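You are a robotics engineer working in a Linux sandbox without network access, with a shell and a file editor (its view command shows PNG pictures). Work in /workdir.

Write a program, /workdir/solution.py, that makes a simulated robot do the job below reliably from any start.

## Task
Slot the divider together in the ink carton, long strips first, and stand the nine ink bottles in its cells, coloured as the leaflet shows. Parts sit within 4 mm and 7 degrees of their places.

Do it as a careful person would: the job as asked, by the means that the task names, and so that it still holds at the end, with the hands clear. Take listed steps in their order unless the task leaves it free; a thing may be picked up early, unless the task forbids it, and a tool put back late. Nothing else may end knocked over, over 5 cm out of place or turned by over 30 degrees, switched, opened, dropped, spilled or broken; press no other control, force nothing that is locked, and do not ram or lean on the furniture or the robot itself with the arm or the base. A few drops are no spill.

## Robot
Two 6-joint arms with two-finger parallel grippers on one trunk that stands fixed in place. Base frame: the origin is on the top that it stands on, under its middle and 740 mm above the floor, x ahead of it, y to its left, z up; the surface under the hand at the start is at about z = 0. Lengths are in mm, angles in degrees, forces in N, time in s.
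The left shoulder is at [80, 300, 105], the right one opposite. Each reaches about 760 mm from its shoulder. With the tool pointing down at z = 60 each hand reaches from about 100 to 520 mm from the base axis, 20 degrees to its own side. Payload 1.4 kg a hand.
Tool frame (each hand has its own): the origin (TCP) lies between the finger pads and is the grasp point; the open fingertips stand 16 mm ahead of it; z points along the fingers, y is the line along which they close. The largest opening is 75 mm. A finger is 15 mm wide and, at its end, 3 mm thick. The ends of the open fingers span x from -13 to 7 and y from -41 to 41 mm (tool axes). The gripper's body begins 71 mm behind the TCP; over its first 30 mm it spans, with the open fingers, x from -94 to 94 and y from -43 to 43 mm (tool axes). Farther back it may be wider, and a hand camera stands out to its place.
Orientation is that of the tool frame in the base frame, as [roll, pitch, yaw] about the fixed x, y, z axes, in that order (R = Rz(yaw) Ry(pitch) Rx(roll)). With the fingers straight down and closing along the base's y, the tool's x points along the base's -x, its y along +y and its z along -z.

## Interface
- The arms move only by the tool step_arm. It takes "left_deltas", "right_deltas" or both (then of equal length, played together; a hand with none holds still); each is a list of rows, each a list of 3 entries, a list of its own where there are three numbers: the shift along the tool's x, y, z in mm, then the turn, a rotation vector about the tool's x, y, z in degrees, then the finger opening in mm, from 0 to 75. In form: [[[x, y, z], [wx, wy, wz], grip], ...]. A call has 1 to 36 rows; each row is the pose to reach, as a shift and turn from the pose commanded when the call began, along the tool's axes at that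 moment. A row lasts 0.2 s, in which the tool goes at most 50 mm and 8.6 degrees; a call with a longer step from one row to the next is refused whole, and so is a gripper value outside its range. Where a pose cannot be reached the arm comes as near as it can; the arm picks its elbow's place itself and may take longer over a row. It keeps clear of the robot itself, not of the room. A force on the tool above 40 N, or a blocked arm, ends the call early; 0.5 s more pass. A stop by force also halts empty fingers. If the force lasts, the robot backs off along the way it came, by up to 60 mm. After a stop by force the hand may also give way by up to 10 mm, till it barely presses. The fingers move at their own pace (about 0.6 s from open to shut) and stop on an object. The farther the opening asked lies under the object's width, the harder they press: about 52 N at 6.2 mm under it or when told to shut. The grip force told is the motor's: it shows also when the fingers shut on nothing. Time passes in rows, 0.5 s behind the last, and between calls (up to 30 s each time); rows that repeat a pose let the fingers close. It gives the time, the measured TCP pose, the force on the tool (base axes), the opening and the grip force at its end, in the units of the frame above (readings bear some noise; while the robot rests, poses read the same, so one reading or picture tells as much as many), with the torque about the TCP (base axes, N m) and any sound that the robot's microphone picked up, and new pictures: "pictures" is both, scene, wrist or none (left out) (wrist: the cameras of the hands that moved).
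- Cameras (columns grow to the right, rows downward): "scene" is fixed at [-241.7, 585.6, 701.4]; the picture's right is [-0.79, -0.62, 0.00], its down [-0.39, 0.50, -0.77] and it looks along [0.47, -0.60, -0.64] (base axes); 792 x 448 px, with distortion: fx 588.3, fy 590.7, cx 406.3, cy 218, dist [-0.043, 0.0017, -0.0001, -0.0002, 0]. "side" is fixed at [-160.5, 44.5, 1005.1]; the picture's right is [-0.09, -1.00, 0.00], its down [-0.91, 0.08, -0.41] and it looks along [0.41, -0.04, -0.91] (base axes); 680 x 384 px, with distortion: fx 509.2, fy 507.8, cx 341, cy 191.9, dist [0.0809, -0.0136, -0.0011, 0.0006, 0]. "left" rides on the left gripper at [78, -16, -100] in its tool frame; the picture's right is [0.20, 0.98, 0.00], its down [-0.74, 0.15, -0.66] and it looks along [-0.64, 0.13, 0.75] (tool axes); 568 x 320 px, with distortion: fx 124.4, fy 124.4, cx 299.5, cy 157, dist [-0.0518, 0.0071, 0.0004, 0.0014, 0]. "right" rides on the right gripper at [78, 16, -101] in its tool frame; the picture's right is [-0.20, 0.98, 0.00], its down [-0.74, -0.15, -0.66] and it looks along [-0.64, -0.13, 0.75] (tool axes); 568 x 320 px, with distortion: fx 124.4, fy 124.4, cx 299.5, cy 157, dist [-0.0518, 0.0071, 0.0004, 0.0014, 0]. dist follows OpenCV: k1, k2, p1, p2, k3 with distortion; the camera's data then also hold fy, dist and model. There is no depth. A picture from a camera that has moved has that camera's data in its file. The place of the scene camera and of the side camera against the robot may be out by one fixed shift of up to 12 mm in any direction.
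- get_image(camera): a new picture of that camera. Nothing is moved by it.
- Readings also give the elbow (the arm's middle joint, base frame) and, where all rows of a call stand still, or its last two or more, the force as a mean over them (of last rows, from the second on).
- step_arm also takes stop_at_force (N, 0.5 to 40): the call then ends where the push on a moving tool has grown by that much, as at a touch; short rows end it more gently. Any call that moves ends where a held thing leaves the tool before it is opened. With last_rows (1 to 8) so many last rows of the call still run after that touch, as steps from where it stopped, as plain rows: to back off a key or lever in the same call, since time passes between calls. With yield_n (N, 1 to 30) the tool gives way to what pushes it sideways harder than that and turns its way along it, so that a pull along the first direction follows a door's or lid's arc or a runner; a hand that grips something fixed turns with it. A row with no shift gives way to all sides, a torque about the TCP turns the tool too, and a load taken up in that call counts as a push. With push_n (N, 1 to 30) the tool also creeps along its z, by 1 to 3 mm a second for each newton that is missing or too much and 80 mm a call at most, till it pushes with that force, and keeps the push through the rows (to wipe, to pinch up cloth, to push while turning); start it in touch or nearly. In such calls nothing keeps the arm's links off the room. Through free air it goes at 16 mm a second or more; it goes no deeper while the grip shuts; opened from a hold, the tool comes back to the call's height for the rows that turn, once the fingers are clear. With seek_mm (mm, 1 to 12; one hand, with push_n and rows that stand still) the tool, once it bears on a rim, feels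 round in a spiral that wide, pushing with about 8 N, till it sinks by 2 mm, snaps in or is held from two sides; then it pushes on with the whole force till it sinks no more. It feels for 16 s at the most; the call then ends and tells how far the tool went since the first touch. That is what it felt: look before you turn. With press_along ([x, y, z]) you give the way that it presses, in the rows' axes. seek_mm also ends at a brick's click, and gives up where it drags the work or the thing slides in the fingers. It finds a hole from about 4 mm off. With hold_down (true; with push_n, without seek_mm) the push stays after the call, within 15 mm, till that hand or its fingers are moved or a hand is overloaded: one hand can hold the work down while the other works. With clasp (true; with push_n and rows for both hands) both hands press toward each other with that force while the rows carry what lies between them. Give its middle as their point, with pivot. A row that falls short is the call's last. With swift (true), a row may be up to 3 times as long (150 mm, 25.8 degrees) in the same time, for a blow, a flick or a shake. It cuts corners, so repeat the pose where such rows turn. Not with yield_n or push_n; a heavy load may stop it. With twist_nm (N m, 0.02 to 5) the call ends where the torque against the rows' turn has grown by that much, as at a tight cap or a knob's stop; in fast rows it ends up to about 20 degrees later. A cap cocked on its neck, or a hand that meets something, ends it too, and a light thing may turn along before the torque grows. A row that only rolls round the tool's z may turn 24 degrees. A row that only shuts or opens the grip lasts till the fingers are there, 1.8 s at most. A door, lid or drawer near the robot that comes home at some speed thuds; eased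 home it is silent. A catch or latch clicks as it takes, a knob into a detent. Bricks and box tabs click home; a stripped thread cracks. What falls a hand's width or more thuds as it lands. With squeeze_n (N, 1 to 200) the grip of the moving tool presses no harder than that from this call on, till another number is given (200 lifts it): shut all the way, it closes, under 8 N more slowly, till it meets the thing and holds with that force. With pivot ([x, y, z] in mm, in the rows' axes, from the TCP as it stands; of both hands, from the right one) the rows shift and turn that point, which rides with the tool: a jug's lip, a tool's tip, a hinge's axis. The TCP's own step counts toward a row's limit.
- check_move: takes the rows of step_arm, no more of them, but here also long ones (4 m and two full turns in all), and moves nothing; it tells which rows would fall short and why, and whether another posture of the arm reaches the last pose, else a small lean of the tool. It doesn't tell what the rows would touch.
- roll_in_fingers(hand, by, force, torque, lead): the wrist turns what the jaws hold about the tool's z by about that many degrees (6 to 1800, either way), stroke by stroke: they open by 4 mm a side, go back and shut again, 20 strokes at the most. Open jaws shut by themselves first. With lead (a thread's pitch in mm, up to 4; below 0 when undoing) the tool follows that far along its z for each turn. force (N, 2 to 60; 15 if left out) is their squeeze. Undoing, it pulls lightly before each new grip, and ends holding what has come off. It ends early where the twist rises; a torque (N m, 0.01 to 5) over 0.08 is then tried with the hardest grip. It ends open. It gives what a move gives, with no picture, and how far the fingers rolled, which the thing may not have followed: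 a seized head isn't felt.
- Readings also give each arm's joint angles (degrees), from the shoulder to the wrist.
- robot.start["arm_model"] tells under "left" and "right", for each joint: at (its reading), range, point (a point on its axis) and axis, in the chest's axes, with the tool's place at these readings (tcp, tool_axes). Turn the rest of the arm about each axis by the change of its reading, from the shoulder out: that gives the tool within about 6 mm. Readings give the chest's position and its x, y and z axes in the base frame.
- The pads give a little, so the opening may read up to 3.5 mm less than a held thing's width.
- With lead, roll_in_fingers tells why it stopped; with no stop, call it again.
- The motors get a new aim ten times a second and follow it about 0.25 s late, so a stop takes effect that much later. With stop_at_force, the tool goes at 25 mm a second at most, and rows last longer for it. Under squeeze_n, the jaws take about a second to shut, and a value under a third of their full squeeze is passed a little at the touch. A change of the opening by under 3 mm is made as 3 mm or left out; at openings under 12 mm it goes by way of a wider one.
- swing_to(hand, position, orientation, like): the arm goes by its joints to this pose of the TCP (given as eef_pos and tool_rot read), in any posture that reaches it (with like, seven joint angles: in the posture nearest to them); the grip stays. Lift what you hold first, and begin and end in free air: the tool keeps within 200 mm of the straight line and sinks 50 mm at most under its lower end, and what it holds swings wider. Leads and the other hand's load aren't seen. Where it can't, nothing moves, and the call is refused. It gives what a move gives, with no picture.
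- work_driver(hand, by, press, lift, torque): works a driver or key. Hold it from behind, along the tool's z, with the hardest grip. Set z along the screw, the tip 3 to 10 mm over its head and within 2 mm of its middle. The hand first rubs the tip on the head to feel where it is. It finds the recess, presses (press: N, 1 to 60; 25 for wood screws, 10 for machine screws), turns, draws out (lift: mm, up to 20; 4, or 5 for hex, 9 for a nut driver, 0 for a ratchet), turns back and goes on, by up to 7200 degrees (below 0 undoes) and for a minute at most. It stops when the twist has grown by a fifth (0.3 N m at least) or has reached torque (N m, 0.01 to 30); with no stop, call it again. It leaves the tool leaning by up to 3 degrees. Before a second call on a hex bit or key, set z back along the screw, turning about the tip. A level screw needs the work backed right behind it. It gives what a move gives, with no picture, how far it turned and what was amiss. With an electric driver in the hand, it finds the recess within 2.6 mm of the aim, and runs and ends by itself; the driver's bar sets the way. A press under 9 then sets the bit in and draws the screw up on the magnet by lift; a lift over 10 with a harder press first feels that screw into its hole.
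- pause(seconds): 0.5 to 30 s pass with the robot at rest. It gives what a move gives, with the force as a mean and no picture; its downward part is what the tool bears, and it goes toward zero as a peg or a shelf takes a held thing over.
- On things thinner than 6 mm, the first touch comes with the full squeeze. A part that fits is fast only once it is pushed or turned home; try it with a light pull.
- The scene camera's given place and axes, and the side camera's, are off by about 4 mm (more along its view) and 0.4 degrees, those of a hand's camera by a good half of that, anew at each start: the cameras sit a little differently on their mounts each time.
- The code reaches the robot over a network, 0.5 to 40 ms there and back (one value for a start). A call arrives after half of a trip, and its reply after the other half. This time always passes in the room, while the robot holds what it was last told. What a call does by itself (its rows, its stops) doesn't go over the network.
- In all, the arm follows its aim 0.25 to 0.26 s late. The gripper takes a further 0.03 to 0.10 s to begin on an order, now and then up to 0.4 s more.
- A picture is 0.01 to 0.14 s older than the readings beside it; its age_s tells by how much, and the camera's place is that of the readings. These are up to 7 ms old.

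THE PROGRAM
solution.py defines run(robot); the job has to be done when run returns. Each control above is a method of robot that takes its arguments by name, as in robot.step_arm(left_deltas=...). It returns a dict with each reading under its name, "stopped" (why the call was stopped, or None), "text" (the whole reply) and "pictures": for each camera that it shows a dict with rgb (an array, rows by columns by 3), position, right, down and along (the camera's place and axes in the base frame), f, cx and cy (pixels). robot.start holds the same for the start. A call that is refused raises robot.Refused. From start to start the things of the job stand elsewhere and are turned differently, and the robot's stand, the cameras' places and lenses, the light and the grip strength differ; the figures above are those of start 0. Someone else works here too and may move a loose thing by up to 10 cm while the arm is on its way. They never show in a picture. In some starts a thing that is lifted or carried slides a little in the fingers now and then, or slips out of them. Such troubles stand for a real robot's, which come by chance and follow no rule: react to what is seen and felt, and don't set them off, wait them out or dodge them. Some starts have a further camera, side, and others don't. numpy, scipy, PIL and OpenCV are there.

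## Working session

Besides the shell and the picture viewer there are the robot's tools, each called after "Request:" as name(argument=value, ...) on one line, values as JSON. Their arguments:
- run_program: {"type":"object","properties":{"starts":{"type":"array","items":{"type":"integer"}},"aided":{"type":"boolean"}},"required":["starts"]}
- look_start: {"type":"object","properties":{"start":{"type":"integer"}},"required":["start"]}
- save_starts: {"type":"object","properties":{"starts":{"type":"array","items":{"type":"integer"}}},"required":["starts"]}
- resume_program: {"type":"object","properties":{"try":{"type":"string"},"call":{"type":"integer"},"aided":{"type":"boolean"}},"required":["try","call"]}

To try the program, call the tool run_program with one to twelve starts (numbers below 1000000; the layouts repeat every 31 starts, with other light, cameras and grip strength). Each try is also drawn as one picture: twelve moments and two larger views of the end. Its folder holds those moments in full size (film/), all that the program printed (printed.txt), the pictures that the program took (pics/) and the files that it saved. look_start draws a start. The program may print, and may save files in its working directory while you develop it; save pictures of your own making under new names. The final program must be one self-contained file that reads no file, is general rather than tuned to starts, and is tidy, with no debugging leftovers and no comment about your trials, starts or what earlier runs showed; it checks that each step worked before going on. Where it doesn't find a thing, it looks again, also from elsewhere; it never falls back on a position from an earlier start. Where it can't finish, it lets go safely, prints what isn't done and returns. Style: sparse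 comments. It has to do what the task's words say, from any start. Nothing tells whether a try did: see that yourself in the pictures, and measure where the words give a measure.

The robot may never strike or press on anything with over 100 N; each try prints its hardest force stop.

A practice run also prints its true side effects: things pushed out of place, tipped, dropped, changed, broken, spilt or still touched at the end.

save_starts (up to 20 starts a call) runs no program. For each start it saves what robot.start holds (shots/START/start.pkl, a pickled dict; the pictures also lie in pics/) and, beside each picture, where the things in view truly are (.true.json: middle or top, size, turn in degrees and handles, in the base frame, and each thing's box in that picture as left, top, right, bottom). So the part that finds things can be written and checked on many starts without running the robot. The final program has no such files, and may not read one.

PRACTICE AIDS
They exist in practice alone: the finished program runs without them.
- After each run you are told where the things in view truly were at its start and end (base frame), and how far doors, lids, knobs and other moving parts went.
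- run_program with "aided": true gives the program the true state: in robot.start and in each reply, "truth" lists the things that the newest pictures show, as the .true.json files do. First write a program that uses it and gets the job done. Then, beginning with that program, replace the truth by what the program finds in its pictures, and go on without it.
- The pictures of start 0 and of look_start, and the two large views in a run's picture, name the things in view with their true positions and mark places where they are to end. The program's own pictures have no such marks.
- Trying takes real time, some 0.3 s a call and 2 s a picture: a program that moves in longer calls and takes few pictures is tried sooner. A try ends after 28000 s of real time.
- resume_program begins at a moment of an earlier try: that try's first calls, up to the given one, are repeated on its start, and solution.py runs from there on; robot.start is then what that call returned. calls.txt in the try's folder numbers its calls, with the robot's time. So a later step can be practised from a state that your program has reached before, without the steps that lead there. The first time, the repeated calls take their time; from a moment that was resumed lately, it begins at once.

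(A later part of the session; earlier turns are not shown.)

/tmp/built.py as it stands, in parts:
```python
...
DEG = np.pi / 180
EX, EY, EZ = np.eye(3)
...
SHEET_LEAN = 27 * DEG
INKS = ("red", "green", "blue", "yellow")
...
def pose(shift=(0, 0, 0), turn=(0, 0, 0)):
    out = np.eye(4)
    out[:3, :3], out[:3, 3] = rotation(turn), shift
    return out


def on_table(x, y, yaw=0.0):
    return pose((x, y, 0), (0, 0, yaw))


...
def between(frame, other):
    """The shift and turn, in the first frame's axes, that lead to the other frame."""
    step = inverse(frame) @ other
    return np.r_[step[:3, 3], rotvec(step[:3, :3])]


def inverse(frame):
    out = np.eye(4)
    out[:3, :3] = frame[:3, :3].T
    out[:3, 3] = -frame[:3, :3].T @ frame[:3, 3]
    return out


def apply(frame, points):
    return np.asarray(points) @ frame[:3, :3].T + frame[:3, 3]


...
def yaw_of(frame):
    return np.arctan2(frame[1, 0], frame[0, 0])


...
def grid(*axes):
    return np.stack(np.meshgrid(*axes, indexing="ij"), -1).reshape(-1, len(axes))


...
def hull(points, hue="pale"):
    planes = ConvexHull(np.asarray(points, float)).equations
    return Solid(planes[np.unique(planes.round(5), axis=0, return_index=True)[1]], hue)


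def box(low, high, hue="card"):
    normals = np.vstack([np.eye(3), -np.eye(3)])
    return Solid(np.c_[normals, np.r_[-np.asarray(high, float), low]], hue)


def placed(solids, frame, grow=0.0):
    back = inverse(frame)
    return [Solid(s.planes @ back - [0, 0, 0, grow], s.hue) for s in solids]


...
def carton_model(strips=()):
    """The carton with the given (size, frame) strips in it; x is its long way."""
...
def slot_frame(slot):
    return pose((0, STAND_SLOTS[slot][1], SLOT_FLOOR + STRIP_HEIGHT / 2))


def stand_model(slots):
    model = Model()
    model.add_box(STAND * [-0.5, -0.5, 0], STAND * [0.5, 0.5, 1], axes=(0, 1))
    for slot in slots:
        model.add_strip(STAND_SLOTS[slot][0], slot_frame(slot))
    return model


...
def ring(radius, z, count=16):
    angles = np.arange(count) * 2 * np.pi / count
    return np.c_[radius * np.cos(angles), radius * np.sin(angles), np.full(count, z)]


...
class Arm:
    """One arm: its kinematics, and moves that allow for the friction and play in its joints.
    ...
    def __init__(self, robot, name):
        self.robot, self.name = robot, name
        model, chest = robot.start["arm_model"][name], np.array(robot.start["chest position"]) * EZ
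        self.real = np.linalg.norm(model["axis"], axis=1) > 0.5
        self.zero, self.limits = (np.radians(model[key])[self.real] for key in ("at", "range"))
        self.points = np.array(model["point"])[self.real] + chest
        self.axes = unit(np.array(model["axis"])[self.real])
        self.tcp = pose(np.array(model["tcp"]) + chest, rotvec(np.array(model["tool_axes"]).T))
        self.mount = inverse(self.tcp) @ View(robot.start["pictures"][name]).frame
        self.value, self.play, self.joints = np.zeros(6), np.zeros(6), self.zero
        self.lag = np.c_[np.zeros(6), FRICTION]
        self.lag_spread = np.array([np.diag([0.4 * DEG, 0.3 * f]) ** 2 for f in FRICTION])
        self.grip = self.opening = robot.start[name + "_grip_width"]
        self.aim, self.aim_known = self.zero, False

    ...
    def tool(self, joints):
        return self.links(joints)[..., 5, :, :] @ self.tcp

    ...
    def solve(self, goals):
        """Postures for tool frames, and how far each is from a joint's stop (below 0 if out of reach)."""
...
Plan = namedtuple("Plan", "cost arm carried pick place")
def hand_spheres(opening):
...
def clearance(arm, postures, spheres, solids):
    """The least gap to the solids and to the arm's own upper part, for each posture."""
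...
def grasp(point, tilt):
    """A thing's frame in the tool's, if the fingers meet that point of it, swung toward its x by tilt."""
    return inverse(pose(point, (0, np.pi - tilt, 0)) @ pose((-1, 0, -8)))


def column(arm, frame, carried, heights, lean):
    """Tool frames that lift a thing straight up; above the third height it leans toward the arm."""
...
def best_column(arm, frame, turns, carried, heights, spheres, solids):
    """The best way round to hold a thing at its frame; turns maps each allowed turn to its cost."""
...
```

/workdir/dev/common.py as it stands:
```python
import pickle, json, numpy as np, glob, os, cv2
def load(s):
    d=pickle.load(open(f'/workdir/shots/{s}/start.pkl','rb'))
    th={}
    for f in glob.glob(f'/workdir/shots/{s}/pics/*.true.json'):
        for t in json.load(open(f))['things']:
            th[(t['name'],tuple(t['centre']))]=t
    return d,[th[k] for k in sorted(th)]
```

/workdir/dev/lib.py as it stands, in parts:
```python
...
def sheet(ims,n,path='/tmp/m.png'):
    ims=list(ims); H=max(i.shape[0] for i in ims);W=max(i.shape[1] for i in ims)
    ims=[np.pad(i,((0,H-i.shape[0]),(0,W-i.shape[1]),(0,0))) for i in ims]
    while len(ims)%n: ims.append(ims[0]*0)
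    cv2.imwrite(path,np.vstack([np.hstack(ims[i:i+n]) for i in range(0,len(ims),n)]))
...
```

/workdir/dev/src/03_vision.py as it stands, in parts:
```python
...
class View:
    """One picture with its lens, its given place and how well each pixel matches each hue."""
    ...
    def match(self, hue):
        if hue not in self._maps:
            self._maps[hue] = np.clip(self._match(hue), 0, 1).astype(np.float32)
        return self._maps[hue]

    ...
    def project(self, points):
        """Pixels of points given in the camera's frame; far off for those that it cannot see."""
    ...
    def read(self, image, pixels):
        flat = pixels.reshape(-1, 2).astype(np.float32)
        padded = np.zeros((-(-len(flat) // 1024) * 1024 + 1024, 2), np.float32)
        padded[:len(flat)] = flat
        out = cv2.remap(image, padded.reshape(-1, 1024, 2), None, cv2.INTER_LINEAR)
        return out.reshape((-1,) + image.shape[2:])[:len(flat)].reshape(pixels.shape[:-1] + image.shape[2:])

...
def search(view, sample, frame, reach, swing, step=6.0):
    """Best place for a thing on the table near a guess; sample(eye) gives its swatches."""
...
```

View /tmp/m.png

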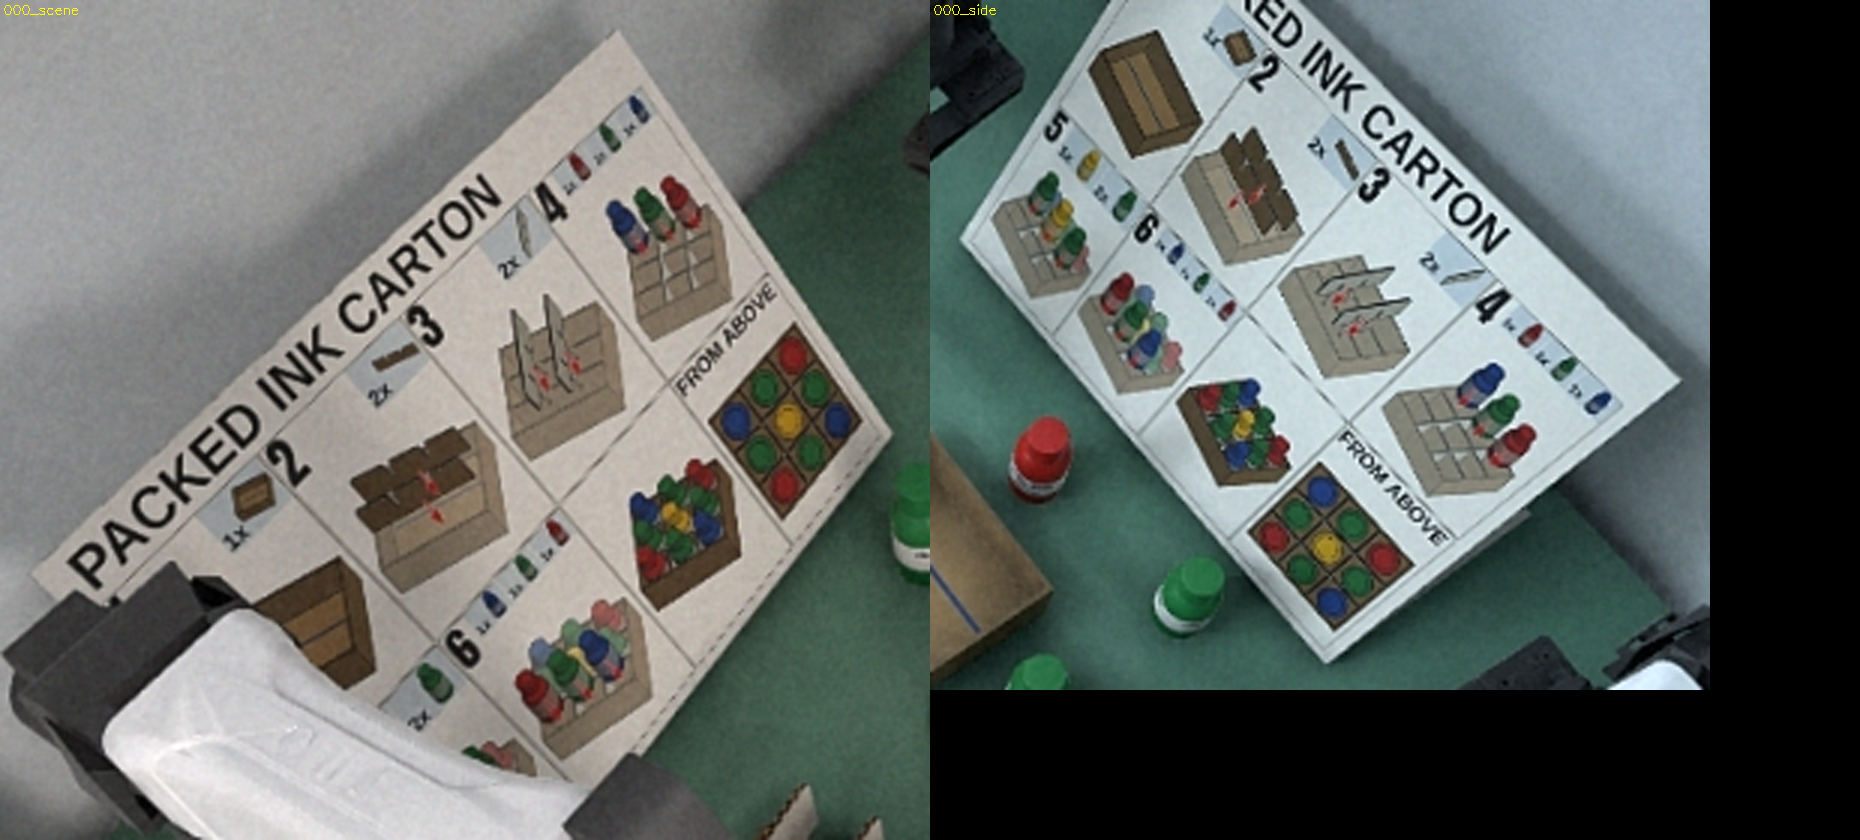

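```bash
cd /workdir/dev; cat >> src/03_vision.py <<'E'


def on_sheet(right, up):
    """Points of the leaflet; its origin is the middle of its lower edge, and x points behind it."""
    right, up = grid(np.atleast_1d(right), np.atleast_1d(up)).T
    return np.c_[up * np.sin(SHEET_LEAN), -right, up * np.cos(SHEET_LEAN)]


def leaflet_swatches(eye):
    rows = np.arange(20, 250, 32)
    return {"paper": np.vstack([on_sheet(np.arange(-200, 201, 25), [5, 13]), on_sheet([-204, 205], rows),
                                on_sheet([-100, 0, 101], rows[:6])]),
            "print": np.vstack([on_sheet([-160, -145, -55, -40, 45, 60], [55, 75, 170, 190]),
                                on_sheet([140, 155], [165, 185])]),
            "ink": CHART,
            "table": on_sheet(np.arange(-200, 201, 25), 0) - 8 * EX}


def read_chart(view, frame):
    """The inks of the leaflet's view from above, row by row from the top left, and how clear they are."""
    shifts = on_sheet(*[np.arange(-16, 17, 2)] * 2)
    points = CHART[:, None] + on_sheet([-4, 0, 4], [-4, 0, 4])
    pixels = view.project(apply(inverse(view.frame) @ frame, shifts[:, None, None] + points))
    matches = np.stack([view.read(view.match(ink), pixels).mean(-1) for ink in INKS], -1)
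    ranked = np.sort(matches, -1)
    margins = ranked[..., -1] - ranked[..., -2]
    best = (margins.mean(1) + margins.min(1)).argmax()
    return tuple(INKS[k] for k in matches[best].argmax(1)), margins[best].min()


CHART = np.vstack([on_sheet(150 + 29.5 * np.array([-1, 0, 1]), 70 + 26.5 * row) for row in (1, 0, -1)])
E
cat > z.py <<'E'
from lib import *
from common import load
import time,pickle
ims=[];out={}
for s in range(31):
    d,t=load(s); row=[]
    for c in ('scene','side','left','right'):
        v=View(d['pictures'][c]); t0=time.time()
        f,sc=search(v,leaflet_swatches,on_table(450,-60,0),(140,460),10*DEG,step=8)
        p,m=read_chart(v,f)
        row.append('%5.0f %5.0f %3.0f %.2f %s %.2f'%(f[0,3],f[1,3],yaw_of(f)/DEG,sc,'ok' if ''.join(x[0] for x in p)=='bgrgygrgb' else '--',m))
        if c=='side':
            P=on_sheet(np.arange(-230,230,2.),np.arange(310,-20,-2.)); im=v.read(v.rgb,v.project(apply(inverse(v.frame)@f,P))).reshape(230,165,3).swapaxes(0,1)[...,::-1]
            im=np.clip(im,0,255).astype(np.uint8).copy(); ims.append(im)
        if sc>out.get(s,(0,0))[1]: out[s]=(f,sc)
    print(s,' | '.join(row))
print(time.time()-t0); sheet(ims,7); pickle.dump(out,open('leaf.pkl','wb'))
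E
python3 z.py
```

```text
0   446   -47   2 0.74 ok 0.80 |   445   -61   2 0.88 ok 0.86 |   433   -53   2 0.68 -- 0.00 |   424   -68   4 0.74 -- 0.00
1   473   -36  -2 0.69 ok 0.16 |   469   -36   0 0.94 ok 0.81 |   462   -17  -4 0.74 -- 0.00 |   471   -39  -2 0.70 -- 0.00
2   567  -277   0 0.83 ok 0.02 |   572  -303   0 0.81 ok 0.02 |   462   276  -6 0.68 -- 0.17 |   315  -455   9 0.51 -- 0.00
3   550  -245   6 0.90 ok 0.42 |   546  -250   6 0.88 ok 0.71 |   463   279  -6 0.69 -- 0.00 |   302  -290 -11 0.52 -- 0.00
4   559  -248   4 0.92 ok 0.57 |   564  -262   4 0.93 ok 0.47 |   444   249   2 0.69 -- 0.00 |   430    48 -10 0.47 -- 0.00
5   548  -312  -4 0.91 ok 0.40 |   543  -305  -4 0.92 ok 0.74 |   459   285  -2 0.68 -- 0.09 |   326   -87 -16 0.56 -- 0.00
6   459   192   0 0.83 ok 0.54 |   459   203   0 0.55 -- 0.00 |   453   200   0 0.88 ok 0.89 |   491   181  -8 0.65 -- 0.54
7   533  -182   0 0.64 -- 0.00 |   533  -283  -2 0.76 ok 0.85 |   408   251  -2 0.67 -- 0.00 |   437   135  -2 0.59 -- 0.23
8   557  -289  -4 0.88 ok 0.46 |   551  -282  -4 0.93 ok 0.58 |   453   285  -6 0.68 -- 0.13 |   301  -472  10 0.50 -- 0.00
9   459    24  -6 0.58 -- 0.00 |   471    43   2 0.95 ok 0.97 |   446    47  -2 0.85 -- 0.00 |   442    27   4 0.75 ok 0.93
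10   565  -257  -6 0.89 ok 0.28 |   559  -265  -6 0.84 ok 0.07 |   459   277  -3 0.69 -- 0.10 |   592     8 -10 0.51 -- 0.00
11   454    -9  -2 0.66 ok 0.37 |   451   -17  -2 0.92 ok 0.59 |   433   -13  -2 0.70 -- 0.00 |   461    -8  -4 0.79 ok 0.35
12   558  -156   4 0.89 ok 0.78 |   557  -153   2 0.93 ok 0.53 |   455   272   2 0.71 -- 0.28 |   492  -168   0 0.60 ok 0.26
13   559  -206  -2 0.88 ok 0.27 |   563  -207  -2 0.84 ok 0.72 |   455   279  -4 0.71 -- 0.00 |   550  -208  -2 0.71 ok 0.01
14   470    48   2 0.78 ok 0.82 |   468    50   2 0.83 ok 0.40 |   460    44   4 0.88 ok 0.11 |   484    51  -2 0.78 ok 0.85
15   442   132   0 0.80 ok 0.96 |   432   132   0 0.91 ok 0.94 |   420   132  -4 0.90 ok 0.96 |   431   121  -4 0.70 ok 0.72
16   590  -333  -2 0.85 ok 0.73 |   566  -339  -2 0.91 ok 0.38 |   459   280   1 0.68 -- 0.20 |   311  -392  10 0.50 -- 0.00
17   563  -317  -2 0.79 ok 0.19 |   545  -300  -2 0.88 ok 0.54 |   452   281  -2 0.67 -- 0.05 |   517  -121 -10 0.55 -- 0.00
18   454  -120  -6 0.84 ok 0.88 |   457  -113  -6 0.70 -- 0.00 |   372   361   0 0.64 -- 0.00 |   451  -109  -2 0.81 -- 0.00
19   543  -309   2 0.83 ok 0.68 |   551  -308   2 0.91 ok 0.48 |   465   281  -2 0.67 -- 0.03 |   300  -388  14 0.55 -- 0.00
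20   369   197 -10 0.53 -- 0.00 |   466   148   4 0.88 ok 0.59 |   454   187   6 0.79 ok 0.61 |   447   140   4 0.71 ok 0.83
21   531  -209   0 0.81 ok 0.58 |   520  -202   0 0.91 ok 0.49 |   463   279  -4 0.71 -- 0.00 |   321  -488   4 0.48 -- 0.00
22   456   159  -2 0.91 ok 0.99 |   451   151  -2 0.87 ok 0.82 |   462   149   2 0.92 ok 0.96 |   429   154   0 0.68 ok 0.93
23   488    14   0 0.69 ok 0.89 |   470    29   0 0.95 ok 0.80 |   461    27  -2 0.82 -- 0.00 |   484    33  -2 0.80 ok 0.77
24   578  -203   0 0.84 ok 0.05 |   563  -200  -2 0.90 ok 0.48 |   473   273  -2 0.69 -- 0.03 |   567  -208  -2 0.68 ok 0.42
25   478   300   0 0.59 -- 0.00 |   538  -141  -2 0.90 ok 0.78 |   461   278   0 0.69 -- 0.00 |   317  -296 -10 0.56 -- 0.12
26   553  -288   2 0.90 ok 0.76 |   558  -291   2 0.88 ok 0.34 |   446   231  -4 0.68 -- 0.00 |   504    79 -14 0.52 -- 0.07
27   556  -230   0 0.86 ok 0.37 |   554  -210   0 0.62 -- 0.00 |   451   288  -2 0.69 -- 0.07 |   558  -208   2 0.77 ok 0.00
28   548  -432  -4 0.77 -- 0.00 |   543  -429  -2 0.73 -- 0.00 |   466   203 -10 0.65 -- 0.00 |   302  -500  -8 0.51 -- 0.00
29   448    49   0 0.71 ok 0.25 |   450    57   0 0.92 ok 0.35 |   462    48   0 0.88 ok 0.00 |   482    63  -2 0.80 ok 0.98
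30   441    48   2 0.73 -- 0.00 |   447    42   2 0.93 ok 0.64 |   454    29   1 0.75 -- 0.00 |   463    59   3 0.76 ok 0.82
0.13761305809020996
```

View /tmp/m.png

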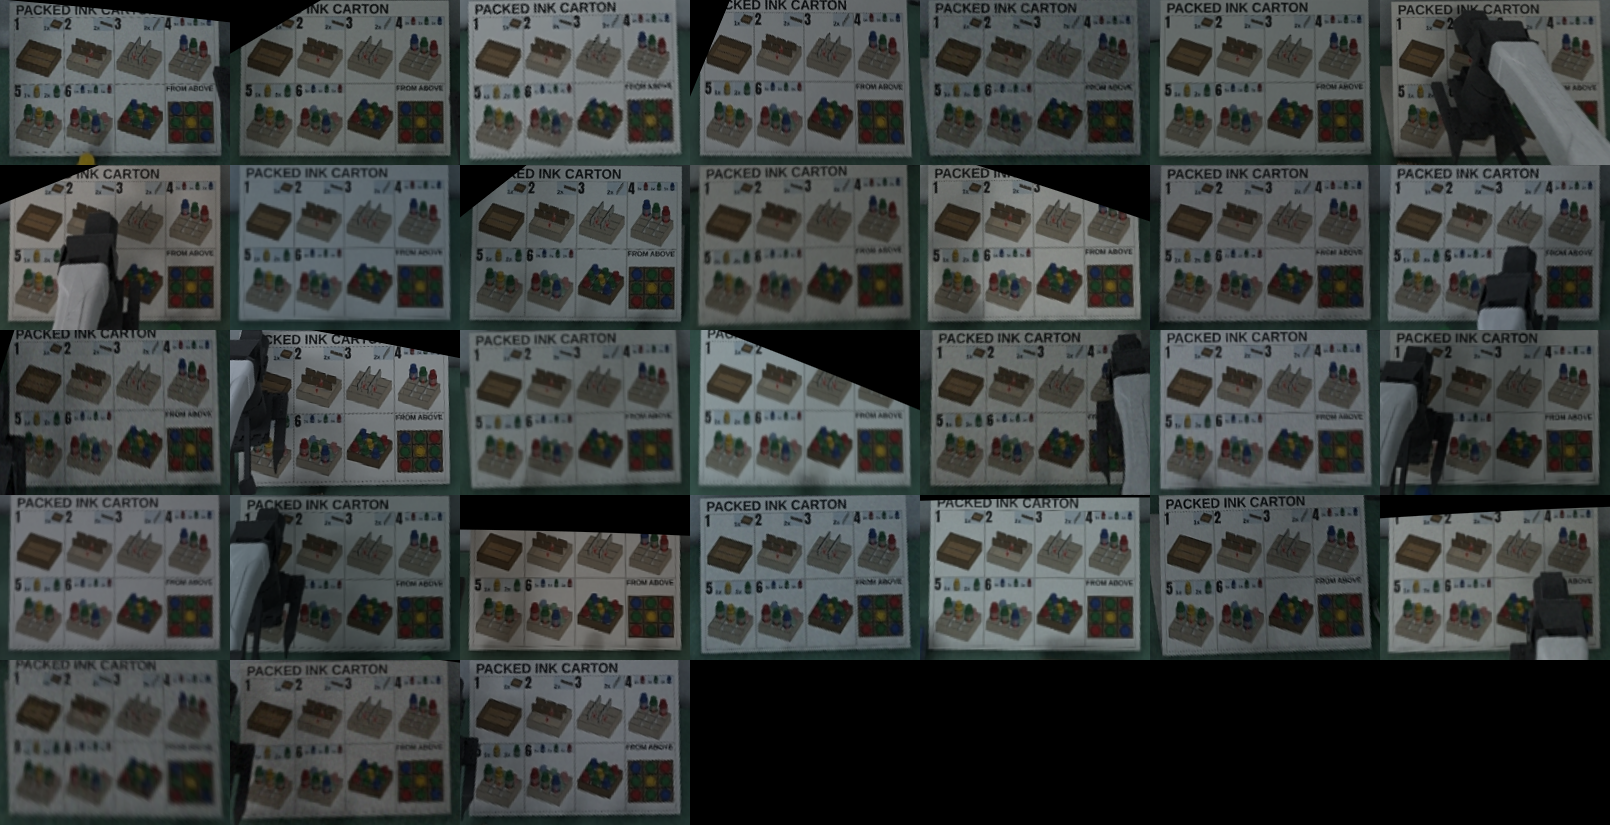

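```bash
cd /workdir/dev; cat > plan_test.py <<'E'
from lib import *
from common import load
import types,time,sys,pickle
leaf=pickle.load(open('leaf.pkl','rb'))
BULK=[hull(np.vstack([ring(21.5,0,8),ring(21.5,50,8),ring(15.2,61,8)])),hull(np.vstack([ring(15.2,0,8),ring(15.2,79,8)]))]
def fixed(leaflet,right):
    sheet=on_sheet([-900,215],[-5,300]); 
    wedge=hull(np.vstack([sheet,sheet*[0,1,1]+300*EX]))
    return [box((-900,-1500,-100),(1500,1500,0)),hull(np.vstack([ring(55,0,8),ring(55,85,8)])),hull(np.vstack([ring(38,0,8),ring(30,900,8)])),
       box((-900,-1500,0),(-130,1500,1500)),box((-900,-1500,0),(1500,right,1500))]+placed([wedge,box((170,-1500,0),(900,1500,1500)),box((-110,290,0),(200,1500,130))],leaflet)
def plan(arms,source,target,grasps,turns_pick,turns_place,hp,hq,op,oq,sp,sq):
    out=[]
    for arm in arms:
        best=None
        for cost,carried in grasps:
            if best and best.cost<cost: break
            a=best_column(arm,source,turns_pick,carried,hp,hand_spheres(op),sp)
            b=a and best_column(arm,target,turns_place,carried,hq,hand_spheres(oq),sq)
            if b and (not best or cost+a.cost+b.cost<best.cost): best=Plan(cost+a.cost+b.cost,arm,carried,a,b)
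        if best: out.append(best)
    return min(out,key=lambda p:p.cost) if out else None
def desc(p):
    if not p: return '  NONE  '
    return '%s%2.0f%s/%.1f'%(p.arm.name[0],np.degrees(np.arccos(-p.carried[2,2])),'*' if abs(inverse(p.carried)[0,3])>25 else '',p.cost)
for s in map(int,sys.argv[1:]) if sys.argv[1:] else range(31):
    d,t=load(s); t0=time.time()
    arms=[Arm(types.SimpleNamespace(start=d),h) for h in ('left','right')]
    c=[x for x in t if x['name']=='ink carton'][0]; C=on_table(*c['centre'][:2],c['yaw']*DEG)
    B={tuple(x['centre'][:2]):x['name'].split()[0] for x in t if 'bottle' in x['name']}
    L=[x for x in t if 'long' in x['name']]; Sh=[x for x in t if 'short' in x['name']]
    a=np.mean([x['centre'] for x in L],0); b=np.mean([x['centre'] for x in Sh],0)
    S=on_table(*((a+b)/2)[:2],np.arctan2(*(b-a)[1::-1])-np.pi/2)
    room=fixed(leaf[s][0],min(-500,min(y for x,y in B)-200))
    strips=[('long',pose((0,y,25))) for y in (-23.5,23.5)]+[('short',pose((x,0,25),(0,0,np.pi/2))) for x in (-26.5,26.5)]
    bott=lambda skip=None:[q for p in B if p!=skip for q in placed(BULK,on_table(*p))]
    row=[]
    G=sorted([(0.012*abs(tl-15)+0.5*(x!=0)+(0.4 if tl>35 else 0),grasp((x,0,9),tl*DEG)) for tl in (-15,0,10,20,30,40,48) for x in (0,-45)],key=lambda g:g[0])
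    for k in range(4):
        sp=room+bott()+placed(stand_model(range(k+1,4)).solids,S)+placed(carton_model(strips[:k]).solids,C)
        p=plan(arms,S@slot_frame(k),C@strips[k][1],G,{0:0,np.pi:0},{0:0,np.pi:0},[0,22,45,65,85],[0,30,60,75,90],28,14,sp,sp)
        row.append(desc(p))
    row.append('|')
    G=sorted([(0.012*abs(tl-15)+(0.4 if tl>35 else 0),grasp((0,0,70),tl*DEG)) for tl in (0,12,22,32,42,50)],key=lambda g:g[0])
    pat='blue green red green yellow green red green blue'.split(); inside=[]
    T=np.radians(np.arange(0,360,15))
    for k,ink in enumerate(pat):
        cell=C@pose(((k%3-1)*53,(1-k//3)*47,4))
        p0=min([p for p in B if B[p]==ink],key=lambda p:np.hypot(*(p-C[:2,3])))
        sp=room+bott(p0)+placed(stand_model([]).solids,S)+placed(carton_model(strips).solids,C)+inside
        p=plan(arms,on_table(*p0),cell,G,{a:0 for a in T},{a:0.8*np.sin(a)**2 for a in T},[0,20,40,70,100],[0,27,54,75,96],50,34,sp,sp)
        row.append(desc(p)+('' if p else str(p0))); del B[p0]; inside+=placed(BULK,cell)
    print(s,' '.join(row),'%.0fs'%(time.time()-t0),flush=True)
E
timeout 570 python3 plan_test.py
```

```text
0 l 0/1.8 l 0/2.3   NONE     NONE   | r32/0.9 r22/0.9 l22/1.1 r22/1.8 r22/1.5 r22/2.7   NONE  (155.0, -352.0) r22/1.4 r22/1.5 12s
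1 l 0/2.7 l 0/2.1 l20/4.8 l30/5.3 | r12/1.1 r22/0.8 l32/2.3 r12/2.6 r22/1.5 l32/1.6 r22/2.1 r22/1.5 r12/3.2 11s
2 r 0/1.8 r 0/1.9 r20/4.7 r20/4.7 | r22/3.3 r22/1.5 r22/1.5 r22/1.4 r32/1.8 r22/1.5 r22/1.3 r12/2.0 r22/1.5 10s
3 r10/1.7 r10/1.7 r20/4.4 r20/4.6 | r 0/2.4 r22/1.1 r22/1.5 r22/1.4 r22/1.6 r12/1.9 r22/1.3 r42/2.7 r22/1.7 10s
4 r10/1.7 r10/1.8 r20/4.4 r20/4.3 | l50/1.9 r22/1.4   NONE  (156.0, -258.0) r22/1.3 r22/1.6 r22/1.5 r22/1.4 r22/1.9 r32/1.7 10s
5 r10/2.0 r10/2.3 r20/5.6 r20/5.5 | r22/1.4 r22/1.5 r22/1.9 r22/1.5 r22/1.5 r22/1.6 r22/1.4 r50/3.4 r22/2.7 10s
6 l 0/1.7 l 0/1.8 l20/4.8 l20/4.9 | l12/2.3 l12/1.4 r42/1.8 l22/1.3 l32/1.8 r32/1.9 r42/2.4 l32/2.4 l22/1.8 12s
7 r15/4.6 r15/7.0 r20/5.5 r20/5.4 |   NONE  (431.0, -240.0) r22/1.9 r12/0.7   NONE  (287.0, -460.0) r32/3.2 r12/2.5 r22/2.4 r22/1.7 r22/1.6 10s
8 r10/1.8 r10/2.0 r20/4.4 r20/4.4 | r12/1.6 r22/1.3 r12/2.5 r22/1.4 r22/1.6 r22/1.5 r32/1.5 r22/1.5 r22/1.5 10s
9 l 0/2.0 l 0/2.0 l20/6.2 l30/6.1 | l32/1.2 r22/0.8 l22/0.9 r22/1.8 r22/1.6 r22/1.6 l50/2.1 r22/1.5 r22/1.5 12s
10 r10/1.9 r10/2.0 r20/4.5 r20/4.6 | l50/1.7 r22/1.4 r22/1.4 r22/1.3 r22/1.5 r22/1.5 r22/1.5 r12/2.2 r22/1.7 11s
11 r40/5.9 l10/1.7 l20/5.0 l20*/9.3 | l12/1.1 l22/1.0 l22/1.5 l32/1.7 r22/1.5 l42/3.0 l42/2.5 r22/1.4 r22/1.9 12s
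12 r10/1.9 r10/2.2 r20/4.7 r30*/5.0 | r22/1.2 r22/1.2 r22/2.0 r22/1.4 r32/1.6 r22/1.5 r12/1.7 r32/1.5 r22/1.5 10s
13 r10/2.0 r10/1.8 r20/4.3 r20/4.3 | r12/1.4 r22/1.4 r12/1.4 r22/2.8 r32/2.0 r12/2.4 r50/5.5 r32/1.7 r22/2.8 9s
14 l10/1.5 l20/1.7 r30*/5.1 l20/6.0 | l32/1.4 l22/0.9 r 0/2.8 r22/1.6 r32/1.7 r22/2.1 r22/1.6 r22/1.7 r22/1.7 13s
15 l10/1.8 l 0/1.7 l20/4.9 l20/5.0 | r22/1.2 l22/1.0 l12/1.2 l22/1.4 r22/1.7 r22/1.9 l32/2.1 r22/1.8 r22/2.3 13s
16 r 0/2.0 r 0/2.3 r20/5.3   NONE   | r22/1.6 r22/1.4 r22/1.4 l42/1.8 r22/1.6 r32/1.5 r22/2.0 r32/1.6   NONE  (160.0, -349.0) 10s
17 r10/1.6 r10/1.7 r20/4.4 r30*/4.7 | l50/2.0 r22/1.2 r22/1.4 r22/1.5 r32/1.5 r22/2.0 r32/1.4 r12/2.4 r22/1.5 10s
18 l20/1.9 r10/1.9 r20/4.9 r20/5.2 | r32/1.8 r22/1.0 r22/1.5 r22/1.8 r12/3.5 l50/6.1 r22/1.4 l32/1.9 l32/2.4 11s
19 r10/2.0 r10/2.3   NONE     NONE   | r22/1.3 r22/1.3 r22/1.4 r22/1.8 r22/1.6 r22/1.5 r22/1.6 r22/1.5 r22/1.5 10s
20   NONE   l15/6.5 l20/5.0 l20/5.0 | l22/0.8 l22/0.9 l22/1.2 l22/1.5 r32/1.7 r32/1.8 r32/2.6 r32/2.8 r32/2.0 12s
21 r10/1.6 r10/1.8 r20/4.2 r20/4.2 | r22/2.1 r22/1.5 r22/1.5 r22/2.0 r32/1.6 r22/1.5 r32/1.5 r32/1.6 r22/1.5 10s
22 l10/1.6 l 0/1.7 l20/5.2 l20/5.2 | r32/1.3 r32/1.4 l22/1.3 l22/1.5 l22/1.6 l22/1.6 l32/1.8 l22/1.4 l32/2.2 13s
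23 l10/2.0 l10/2.2 l20/5.0 l20/5.0 | r22/1.0 l32/1.4 r12/1.7 l32/1.4 r22/1.6 r32/1.9 r22/2.2 r22/1.6 r22/2.0 12s
24 r10/1.6 r10/1.7 r20/4.4 r20/4.3 | r22/1.1 r22/1.3 r12/2.1 r32/1.4 r32/1.5 r22/1.5 r22/1.5 r22/2.0 r32/2.4 10s
25 r10/1.9 r10/1.6 r20/4.1 r20/4.3 | r22/1.3 r22/1.4 l50/1.9 r22/2.0 r32/1.7 r22/1.7 r22/1.6 r22/1.5 r42/3.0 9s
26 r10/1.3 r10/1.4 r20/5.6 r20/5.5 | r22/0.6 r22/1.2 r22/0.6 r22/1.3 r22/1.3 r12/2.9 r22/1.3 r50/2.7 r50/2.2 9s
27 r10/1.8 r10/1.9 r20/4.5 r20/4.7 | r32/2.2 l42/1.3 r22/1.1 r22/1.3 r22/1.6 r12/1.9 r22/1.4 r22/1.6 r22/1.7 10s
28 r10/1.5 r10/1.6 r20/5.6 r20/5.4 | r22/1.0 r22/0.6 r22/0.6 r22/1.7 r22/1.4 r22/1.7 r22/1.6   NONE  (149.0, -364.0) r22/1.3 9s
29 l 0/1.8 l 0/1.9 l20/5.3 l20/5.5 | r32/1.0 r22/0.9 r22/0.8 l22/1.6 r22/1.6 r32/2.1 r22/1.9 r22/1.5 r32/2.7 12s
30 l10/1.8 l10/1.7   NONE     NONE   | l22/1.1 l32/1.3 r22/1.1 l22/1.4 r22/1.7 r22/2.0 l32/1.9 r22/2.7 r 0/3.6 11s
```

```bash
cd /workdir/dev; cat > diag.py <<'E'
from lib import *
def why(arm,frame,turns,carried,heights,spheres,solids,n=3):
    options = list(itertools.product(turns, np.radians([0, 12, 25])))
    postures, room = arm.solve([column(arm, frame @ pose(turn=turn * EZ), carried, heights, lean) for turn, lean in options])
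    out=[]
    for k,o in enumerate(options):
        r=room[k].min()
        if r<-0.3: continue
        own=clearance(arm,postures[k],spheres,[]).min()
        g=[clearance(arm,postures[k],spheres,[s]).min() for s in solids]
        j=room[k].argmin()
        out.append((min(r/DEG*2,min(g)),'turn %.0f lean %.0f room %.1f h%d q %s own %.0f gap %.1f #%d/%d'%(o[0]/DEG,o[1]/DEG,r/DEG,j,np.degrees(postures[k,j]).round(0),own,min(g),np.argmin(g),len(g))))
    return [s for _,s in sorted(out,reverse=True)[:n]]
E
python3 - <<'E'
s=open('plan_test.py').read()
s=s.replace("    return min(out,key=lambda p:p.cost) if out else None","""    if not out and len(sys.argv)>1:
        from diag import why
        print('source',source[:3,3],yaw_of(source)/DEG,'target',target[:3,3],yaw_of(target)/DEG)
        for arm in arms:
          for cost,carried in grasps:
            if abs(inverse(carried)[0,3])>25: continue
            a=why(arm,source,turns_pick,carried,hp,hand_spheres(op),sp,1); b=why(arm,target,turns_place,carried,hq,hand_spheres(oq),sq,1)
            if a and b: print(arm.name[0],'%.0f'%np.degrees(np.arctan2(inverse(carried)[0,2],-carried[2,2])),a,b)
        raise SystemExit
    return min(out,key=lambda p:p.cost) if out else None""")
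open('plan_test.py','w').write(s)
E
for s in 0 4 7 19 20 30; do echo == $s; python3 plan_test.py $s; done
```

```text
== 0
source [289.02 294.01  33.  ] -72.80145877993414 target [250.85 107.44  25.  ] -4.000000000000004
l 10 ['turn 180 lean 25 room 12.5 h0 q [ -2.  -7. 128.  62. 100. 105.] own 96 gap -14.2 #7/36'] ['turn 0 lean 25 room 24.6 h2 q [ 43.   0. 109.  63.  96.  39.] own 73 gap 2.2 #35/36']
l 20 ['turn 0 lean 25 room 22.3 h2 q [ -3. -12. 121.  66.  71. -75.] own 106 gap -16.6 #7/36'] ['turn 0 lean 25 room 31.2 h4 q [ 49. -32. 134.  38. 105.  42.] own 78 gap 4.9 #35/36']
l 0 ['turn 180 lean 25 room 18.3 h2 q [-10. -11. 122.  70.  90.  97.] own 99 gap -10.4 #7/36'] ['turn 0 lean 25 room 17.3 h2 q [ 40.   8. 102.  71.  90.  36.] own 73 gap 0.0 #35/36']
l 30 ['turn 0 lean 25 room 22.1 h2 q [-11. -13. 123.  66.  60. -82.] own 99 gap -11.3 #7/36'] ['turn 0 lean 25 room 24.4 h4 q [ 56. -37. 141.  32. 117.  46.] own 78 gap -3.4 #15/36']
l -15 ['turn 180 lean 25 room 21.4 h2 q [-21. -11. 125.  67.  75.  86.] own 92 gap -4.9 #7/36'] ['turn 0 lean 25 room 5.9 h2 q [35. 20. 91. 82. 82. 31.] own 70 gap -2.2 #35/36']
l 40 ['turn 0 lean 25 room 8.8 h4 q [ -27.  -31.  134.   63.   39. -102.] own 92 gap -7.7 #7/36'] ['turn 0 lean 25 room 17.8 h4 q [ 65. -41. 147.  24. 131.  48.] own 84 gap 0.4 #15/36']
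l 48 ['turn 0 lean 25 room 0.4 h4 q [ -34.  -24.  133.   71.   30. -118.] own 86 gap -4.8 #7/36'] ['turn 0 lean 25 room 8.4 h4 q [ 71. -43. 153.  17. 142.  48.] own 86 gap -3.8 #14/36']
== 4
source [ 156. -258.    0.] 0.0 target [ 407.58 -285.59    4.  ] -86.0
r 12 ['turn 75 lean 0 room -4.0 h4 q [ 27. -35. 115.  92.  81. -48.] own 8 gap 8.3 #0/36'] ['turn 30 lean 25 room 13.2 h2 q [  1.  16.  83.  75. 100.  57.] own 148 gap 15.3 #22/36']
r 22 ['turn 345 lean 12 room -1.7 h4 q [ 46. -54. 122.  90. 114.  58.] own -8 gap -7.9 #0/36'] ['turn 15 lean 25 room 12.6 h2 q [  6.  14.  85.  75. 111.  76.] own 163 gap 14.9 #22/36']
r 0 ['turn 75 lean 12 room -3.5 h4 q [ 47. -41. 118.  91.  95. -28.] own 3 gap 2.6 #0/36'] ['turn 345 lean 25 room 8.0 h2 q [-5. 15. 85. 80. 90. 96.] own 157 gap 16.0 #21/36']
r 32 ['turn 345 lean 0 room -3.5 h4 q [ 52. -45. 120.  92. 119.  63.] own -4 gap -4.4 #0/36'] ['turn 165 lean 25 room 11.7 h2 q [ -7.  14.  87.  76.  58. -85.] own 161 gap 14.8 #22/36']
r 42 ['turn 0 lean 0 room -5.6 h4 q [ 73. -52. 124.  94. 130.  68.] own -32 gap -32.4 #0/36'] ['turn 120 lean 25 room 25.8 h4 q [-11. -33. 139.  15.  58. -32.] own 114 gap 14.9 #21/36']
== 7
source [ 431. -240.    0.] 0.0 target [ 162.25 -267.28    4.  ] 22.0
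l 50 ['turn 300 lean 25 room 1.4 h2 q [55. 63. 23. 44. 86. -3.] own 191 gap 34.1 #24/36'] ['turn 255 lean 25 room 50.0 h2 q [79. 33. 72. 25. 87. -3.] own 216 gap 15.1 #27/36']
r 12 ['turn 15 lean 25 room 21.2 h2 q [ 9. 21. 80. 67. 89. -6.] own 108 gap 47.9 #15/36'] ['turn 45 lean 0 room -3.3 h4 q [ 21. -35. 115.  91.  81. -46.] own 6 gap 5.1 #3/36']
r 22 ['turn 30 lean 25 room 33.5 h2 q [  8.  12.  93.  54.  82. -21.] own 116 gap 47.3 #15/36'] ['turn 300 lean 0 room -5.0 h4 q [ 29. -38. 116.  93. 110.  66.] own 10 gap 1.0 #3/36']
r 0 ['turn 120 lean 25 room 10.6 h2 q [  16.   20.   83.   77.   90. -104.] own 160 gap 47.1 #15/36'] ['turn 45 lean 12 room -2.9 h4 q [ 39. -40. 118.  91.  94. -28.] own 2 gap 2.3 #0/36']
r 32 ['turn 315 lean 25 room 27.6 h4 q [ 19. -16. 119.  36. 122.  58.] own 171 gap 44.2 #15/36'] ['turn 315 lean 0 room -3.7 h4 q [ 46. -44. 120.  92. 120.  66.] own 1 gap 1.4 #0/36']
r 42 ['turn 300 lean 12 room 15.3 h4 q [ 24.   3.  96.  63. 135.  81.] own 175 gap 50.0 #15/36'] ['turn 30 lean 0 room -10.6 h4 q [-33. -46. 123.  99.  48. -83.] own -12 gap -17.5 #3/36']
== 19
source [405.7   -5.63  33.  ] -80.53767779197437 target [ 363.92 -210.52   25.  ] -2.0000000000000027
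r 10 ['turn 0 lean 25 room -4.0 h2 q [ 39.  45.  48.  92.  99. 120.] own 139 gap -16.2 #7/36'] ['turn 0 lean 25 room 25.5 h2 q [16. 10. 98. 62. 93. 17.] own 84 gap 2.2 #35/36']
r 20 ['turn 180 lean 25 room 16.1 h2 q [ 39.  38.  60.  72.  73. -59.] own 168 gap -13.9 #7/36'] ['turn 0 lean 25 room 34.9 h4 q [ 18. -22. 130.  28.  97.  18.] own 86 gap 4.9 #35/36']
r 0 ['turn 180 lean 25 room -8.6 h2 q [ 45.  57.  26.  97.  90. -54.] own 98 gap -16.0 #7/36'] ['turn 0 lean 25 room 14.4 h2 q [14. 19. 87. 74. 90. 16.] own 79 gap 0.0 #35/36']
r 30 ['turn 180 lean 25 room 24.8 h2 q [ 35.  32.  70.  63.  63. -61.] own 178 gap -13.4 #7/36'] ['turn 0 lean 25 room 24.9 h4 q [ 21. -30. 140.  16. 103.  19.] own 85 gap 3.5 #9/36']
r -15 ['turn 0 lean 25 room 6.9 h1 q [ 30.  32.  80.  63.  76. 111.] own 172 gap -10.7 #7/36'] ['turn 0 lean 25 room -2.5 h2 q [12. 34. 70. 91. 86. 14.] own 48 gap -2.2 #35/36']
r 40 ['turn 180 lean 25 room 18.8 h4 q [ 30.   8. 109.  21.  49. -62.] own 187 gap -13.2 #7/36'] ['turn 0 lean 25 room 15.0 h4 q [ 24. -36. 150.   3. 109.  18.] own 88 gap 2.2 #34/36']
r 48 ['turn 180 lean 25 room 9.6 h4 q [ 26.   8. 113.  13.  40. -61.] own 194 gap -16.6 #31/36'] ['turn 0 lean 25 room 7.1 h4 q [ 27. -39. 158.  -9. 114.  16.] own 90 gap 0.4 #34/36']
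== 20
source [165.2  408.82  33.  ] -125.76444090683407 target [203.89 192.99  25.  ] 168.0
l 10 ['turn 180 lean 25 room 21.9 h2 q [-47. -27. 131.  66.  91.   7.] own -36 gap -35.8 #0/37'] ['turn 180 lean 12 room 22.4 h2 q [ 35. -20. 125.  66.  94.  23.] own -4 gap -3.7 #0/37']
l 20 ['turn 180 lean 25 room 18.3 h0 q [-45. -38. 147.  51.  93.   9.] own -50 gap -50.3 #0/37'] ['turn 180 lean 12 room 20.6 h0 q [ 39. -28. 144.  46.  99.  26.] own -12 gap -11.9 #0/37']
l 0 ['turn 180 lean 25 room 16.9 h2 q [-48. -17. 125.  71.  90.   6.] own -25 gap -25.1 #0/37'] ['turn 180 lean 12 room 16.7 h2 q [ 32. -11. 120.  71.  90.  20.] own 1 gap 0.9 #0/37']
l 30 ['turn 180 lean 25 room 11.4 h4 q [-33. -77. 146.  57. 104.  15.] own -66 gap -66.5 #0/37'] ['turn 180 lean 12 room 14.2 h0 q [ 45. -39. 151.  42. 106.  29.] own -17 gap -16.8 #0/37']
l -15 ['turn 180 lean 12 room 6.2 h4 q [-50. -14. 115.  82.  88.   4.] own -3 gap -3.4 #0/37'] ['turn 180 lean 12 room 7.9 h2 q [ 29.   3. 112.  80.  86.  16.] own 15 gap 7.8 #34/37']
l 40 ['turn 180 lean 12 room 6.7 h0 q [-37. -65. 158.  48. 101.  13.] own -70 gap -70.0 #0/37'] ['turn 180 lean 0 room 8.0 h0 q [ 53. -48. 157.  39. 115.  34.] own -21 gap -21.3 #0/37']
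l 48 ['turn 180 lean 0 room 2.6 h0 q [-31. -77. 162.  49. 107.  16.] own -71 gap -70.7 #0/37'] ['turn 180 lean 25 room -4.9 h4 q [ 91. -72. 155.  57. 155.  57.] own -22 gap -22.1 #0/37']
== 30
source [338.45 253.29  33.  ] -63.581111208701486 target [223.54  -5.61  25.  ] 87.0
l 10 ['turn 0 lean 25 room 24.5 h2 q [ 12.   3. 108.  63.  82. -51.] own 104 gap -6.5 #7/36'] ['turn 180 lean 25 room 23.0 h2 q [ 63.  17.  90.  65.  85. -30.] own 112 gap 2.2 #34/36']
l 20 ['turn 0 lean 25 room 29.8 h2 q [  7.  -3. 113.  58.  73. -55.] own 111 gap 0.2 #7/36'] ['turn 180 lean 25 room 33.8 h2 q [ 60.   8. 100.  54.  79. -31.] own 120 gap 4.9 #34/36']
l 0 ['turn 0 lean 25 room 18.7 h2 q [ 16.   9. 102.  69.  90. -47.] own 100 gap 3.8 #7/36'] ['turn 180 lean 25 room 12.0 h2 q [ 65.  25.  79.  76.  90. -28.] own 94 gap -0.0 #34/36']
l 30 ['turn 0 lean 25 room 28.0 h4 q [ -3. -31. 135.  37.  58. -60.] own 117 gap -5.0 #7/36'] ['turn 180 lean 25 room 31.3 h4 q [ 56. -20. 134.  17.  70. -32.] own 124 gap 4.9 #35/36']
l -15 ['turn 0 lean 25 room 9.1 h2 q [ 22.  19.  93.  79. 100. -41.] own 90 gap 11.0 #27/36'] ['turn 180 lean 25 room -5.6 h2 q [ 68.  40.  60.  94.  96. -24.] own 48 gap -2.2 #34/36']
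l 40 ['turn 0 lean 25 room 13.9 h4 q [-11. -32. 140.  32.  44. -65.] own 113 gap 0.7 #7/36'] ['turn 180 lean 25 room 22.1 h4 q [ 51. -24. 143.   3.  61. -31.] own 126 gap 2.2 #35/36']
l 48 ['turn 0 lean 25 room 2.8 h4 q [-17. -31. 143.  29.  33. -68.] own 105 gap -9.9 #7/36'] ['turn 180 lean 25 room 14.9 h4 q [ 48. -26. 150. -10.  54. -28.] own 124 gap 0.4 #35/36']
```

```bash
cd /workdir; cat > solution.py <<'E'
import sys
sys.path.insert(0,'/workdir/dev')
from lib import *
import pickle
def run(robot):
    rng=np.random.default_rng(0); out=[]
    arm=Arm(robot,'left'); sp=hand_spheres(50)
    pole=[hull(np.vstack([ring(55,0,8),ring(55,85,8)])),hull(np.vstack([ring(38,0,8),ring(30,900,8)]))]
    start=arm.tool(arm.zero)
    while len(out)<260:
        near=len(out)<160
        if near:
            a=rng.uniform(-1,1.2); r=rng.uniform(80,220); p=np.array([60+r*np.cos(a),300-r*np.sin(a),rng.uniform(50,170)]); az=-a+rng.uniform(-1.7,1.7)
        else:
            p=np.array([rng.uniform(-20,160),rng.uniform(-40,170),rng.uniform(70,170)]); az=-1.5+rng.uniform(-1.7,1.7)
        T=pose(p,az*EZ)@pose(turn=(0,np.pi-rng.uniform(-0.4,0.6),0))
        q,room=arm.solve(T)
        if room<0.03: continue
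        own=clearance(arm,q,sp,[]); g=clearance(arm,q,sp,pole)
        if near and not(-45<own<25 and (g>=own)): continue
        if not near and not(own>30 and -30<g<30): continue
        path=arm.tool(np.linspace(arm.zero,q,9)[1:])
        rows=[[b[:3].tolist(),np.degrees(b[3:]).tolist(),50] for b in (between(start,f) for f in path)]
        try: r=robot.check_move(left_deltas=rows)
        except robot.Refused as e: r={'text':'REF '+str(e)}
        out.append((q,own,g,r['text']))
    pickle.dump(out,open('log.pkl','wb'))
E
```

```text
(no output)
```

Request:
run_program(starts=[20], aided=true)

```text
start 20: the program ran to its end; ended at 5 s after 260 calls; force stops 0; side effects: none; picture: runs/012_start20/film.png
truly, at the start (base frame, mm): ink carton middle [199.0, 170.0, 25.0], turned 168.0 degrees; long divider strip middle [165.0, 409.0, 33.0], turned -126.0 degrees; short divider strip middle [237.0, 357.0, 33.0], turned -126.0 degrees; long divider strip middle [201.0, 383.0, 33.0], turned -126.0 degrees; short divider strip middle [272.0, 332.0, 33.0], turned -126.0 degrees; red ink bottle middle [210.0, -93.0, 40.0], turned -139.0 degrees; green ink bottle middle [57.0, -98.0, 40.0], turned -18.0 degrees; blue ink bottle middle [299.0, -138.0, 40.0], turned 112.0 degrees; green ink bottle middle [343.0, 79.0, 40.0], turned 4.0 degrees; yellow ink bottle middle [466.0, -179.0, 40.0], turned -141.0 degrees; green ink bottle middle [170.0, -22.0, 40.0], turned -102.0 degrees; blue ink bottle middle [399.0, 280.0, 40.0], turned 125.0 degrees; green ink bottle middle [397.0, -18.0, 40.0], turned -168.0 degrees; red ink bottle middle [253.0, -272.0, 40.0], turned -101.0 degrees; ink carton leaflet middle [559.0, 161.0, 133.0],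 turned -86.0 degrees; strip stand middle [219.0, 370.0, 11.0], turned -126.0 degrees
truly, at the end (base frame, mm): ink carton middle [199.0, 170.0, 25.0], turned 168.0 degrees; long divider strip middle [165.0, 409.0, 33.0], turned -126.0 degrees; short divider strip middle [237.0, 357.0, 33.0], turned -126.0 degrees; long divider strip middle [201.0, 383.0, 33.0], turned -126.0 degrees; short divider strip middle [272.0, 332.0, 33.0], turned -126.0 degrees; red ink bottle middle [210.0, -93.0, 40.0], turned -139.0 degrees; green ink bottle middle [57.0, -98.0, 40.0], turned -18.0 degrees; blue ink bottle middle [299.0, -138.0, 40.0], turned 112.0 degrees; green ink bottle middle [343.0, 79.0, 40.0], turned 4.0 degrees; yellow ink bottle middle [466.0, -179.0, 40.0], turned -141.0 degrees; green ink bottle middle [170.0, -22.0, 40.0], turned -102.0 degrees; blue ink bottle middle [399.0, 280.0, 40.0], turned 125.0 degrees; green ink bottle middle [397.0, -18.0, 40.0], turned -168.0 degrees; red ink bottle middle [253.0, -272.0, 40.0], turned -101.0 degrees; ink carton leaflet middle [559.0, 161.0, 133.0], turned -86.0 degrees; strip stand middle [219.0, 370.0, 11.0], turned -126.0 degrees
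```

```bash
cd /workdir/dev; cat > z.py <<'E'
from lib import *
import pickle,re
L=pickle.load(open('../runs/012_start20/log.pkl','rb'))
from collections import Counter
print(Counter(re.sub(r'[-\d.]+','#',x[3])[:330] for x in L).most_common(8))
ok=lambda t:'short' not in t and 'REF' not in t
for part,k in ((L[:160],1),(L[160:],2)):
    for lo in range(-45,30,5):
        s=[ok(x[3]) for x in part if lo<=x[k]<lo+5]; print(lo,'%d/%d'%(sum(s),len(s)),end='; ')
    print()
E
python3 z.py
```

```text
[('every row is in reach', 208), ("left hand would fall short: row # (row #: the arm would meet the robot's body; short by # mm and # degrees; no clear posture reaches the last pose from here; it does with the tool turned by [#, #, #] degrees about the base axes)", 24), ("left hand would fall short: row # (row #: the arm would meet the robot's body; short by # mm and # degrees; no clear posture reaches the last pose from here)", 14), ("left hand would fall short: row #, # (row #: the arm would meet the robot's body; short by # mm and # degrees; no clear posture reaches the last pose from here; it does with the tool turned by [#, #, #] degrees about the base axes)", 6), ("left hand would fall short: row #, # (row #: the arm would meet the robot's body; short by # mm and # degrees; no clear posture reaches the last pose from here)", 5), ('left hand would fall short: row # (row #: joint # at its end (# is at the shoulder); short by # mm and # degrees; another posture of the arm reaches the last pose)', 3)]
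-45 1/2; -40 2/5; -35 1/3; -30 7/12; -25 13/13; -20 10/14; -15 6/9; -10 8/11; -5 10/12; 0 10/16; 5 20/21; 10 12/15; 15 8/10; 20 17/17; 25 0/0; 
-45 0/0; -40 0/0; -35 0/0; -30 4/7; -25 8/15; -20 9/9; -15 7/7; -10 4/7; -5 11/12; 0 8/9; 5 2/4; 10 8/8; 15 7/7; 20 8/8; 25 7/7; 
```

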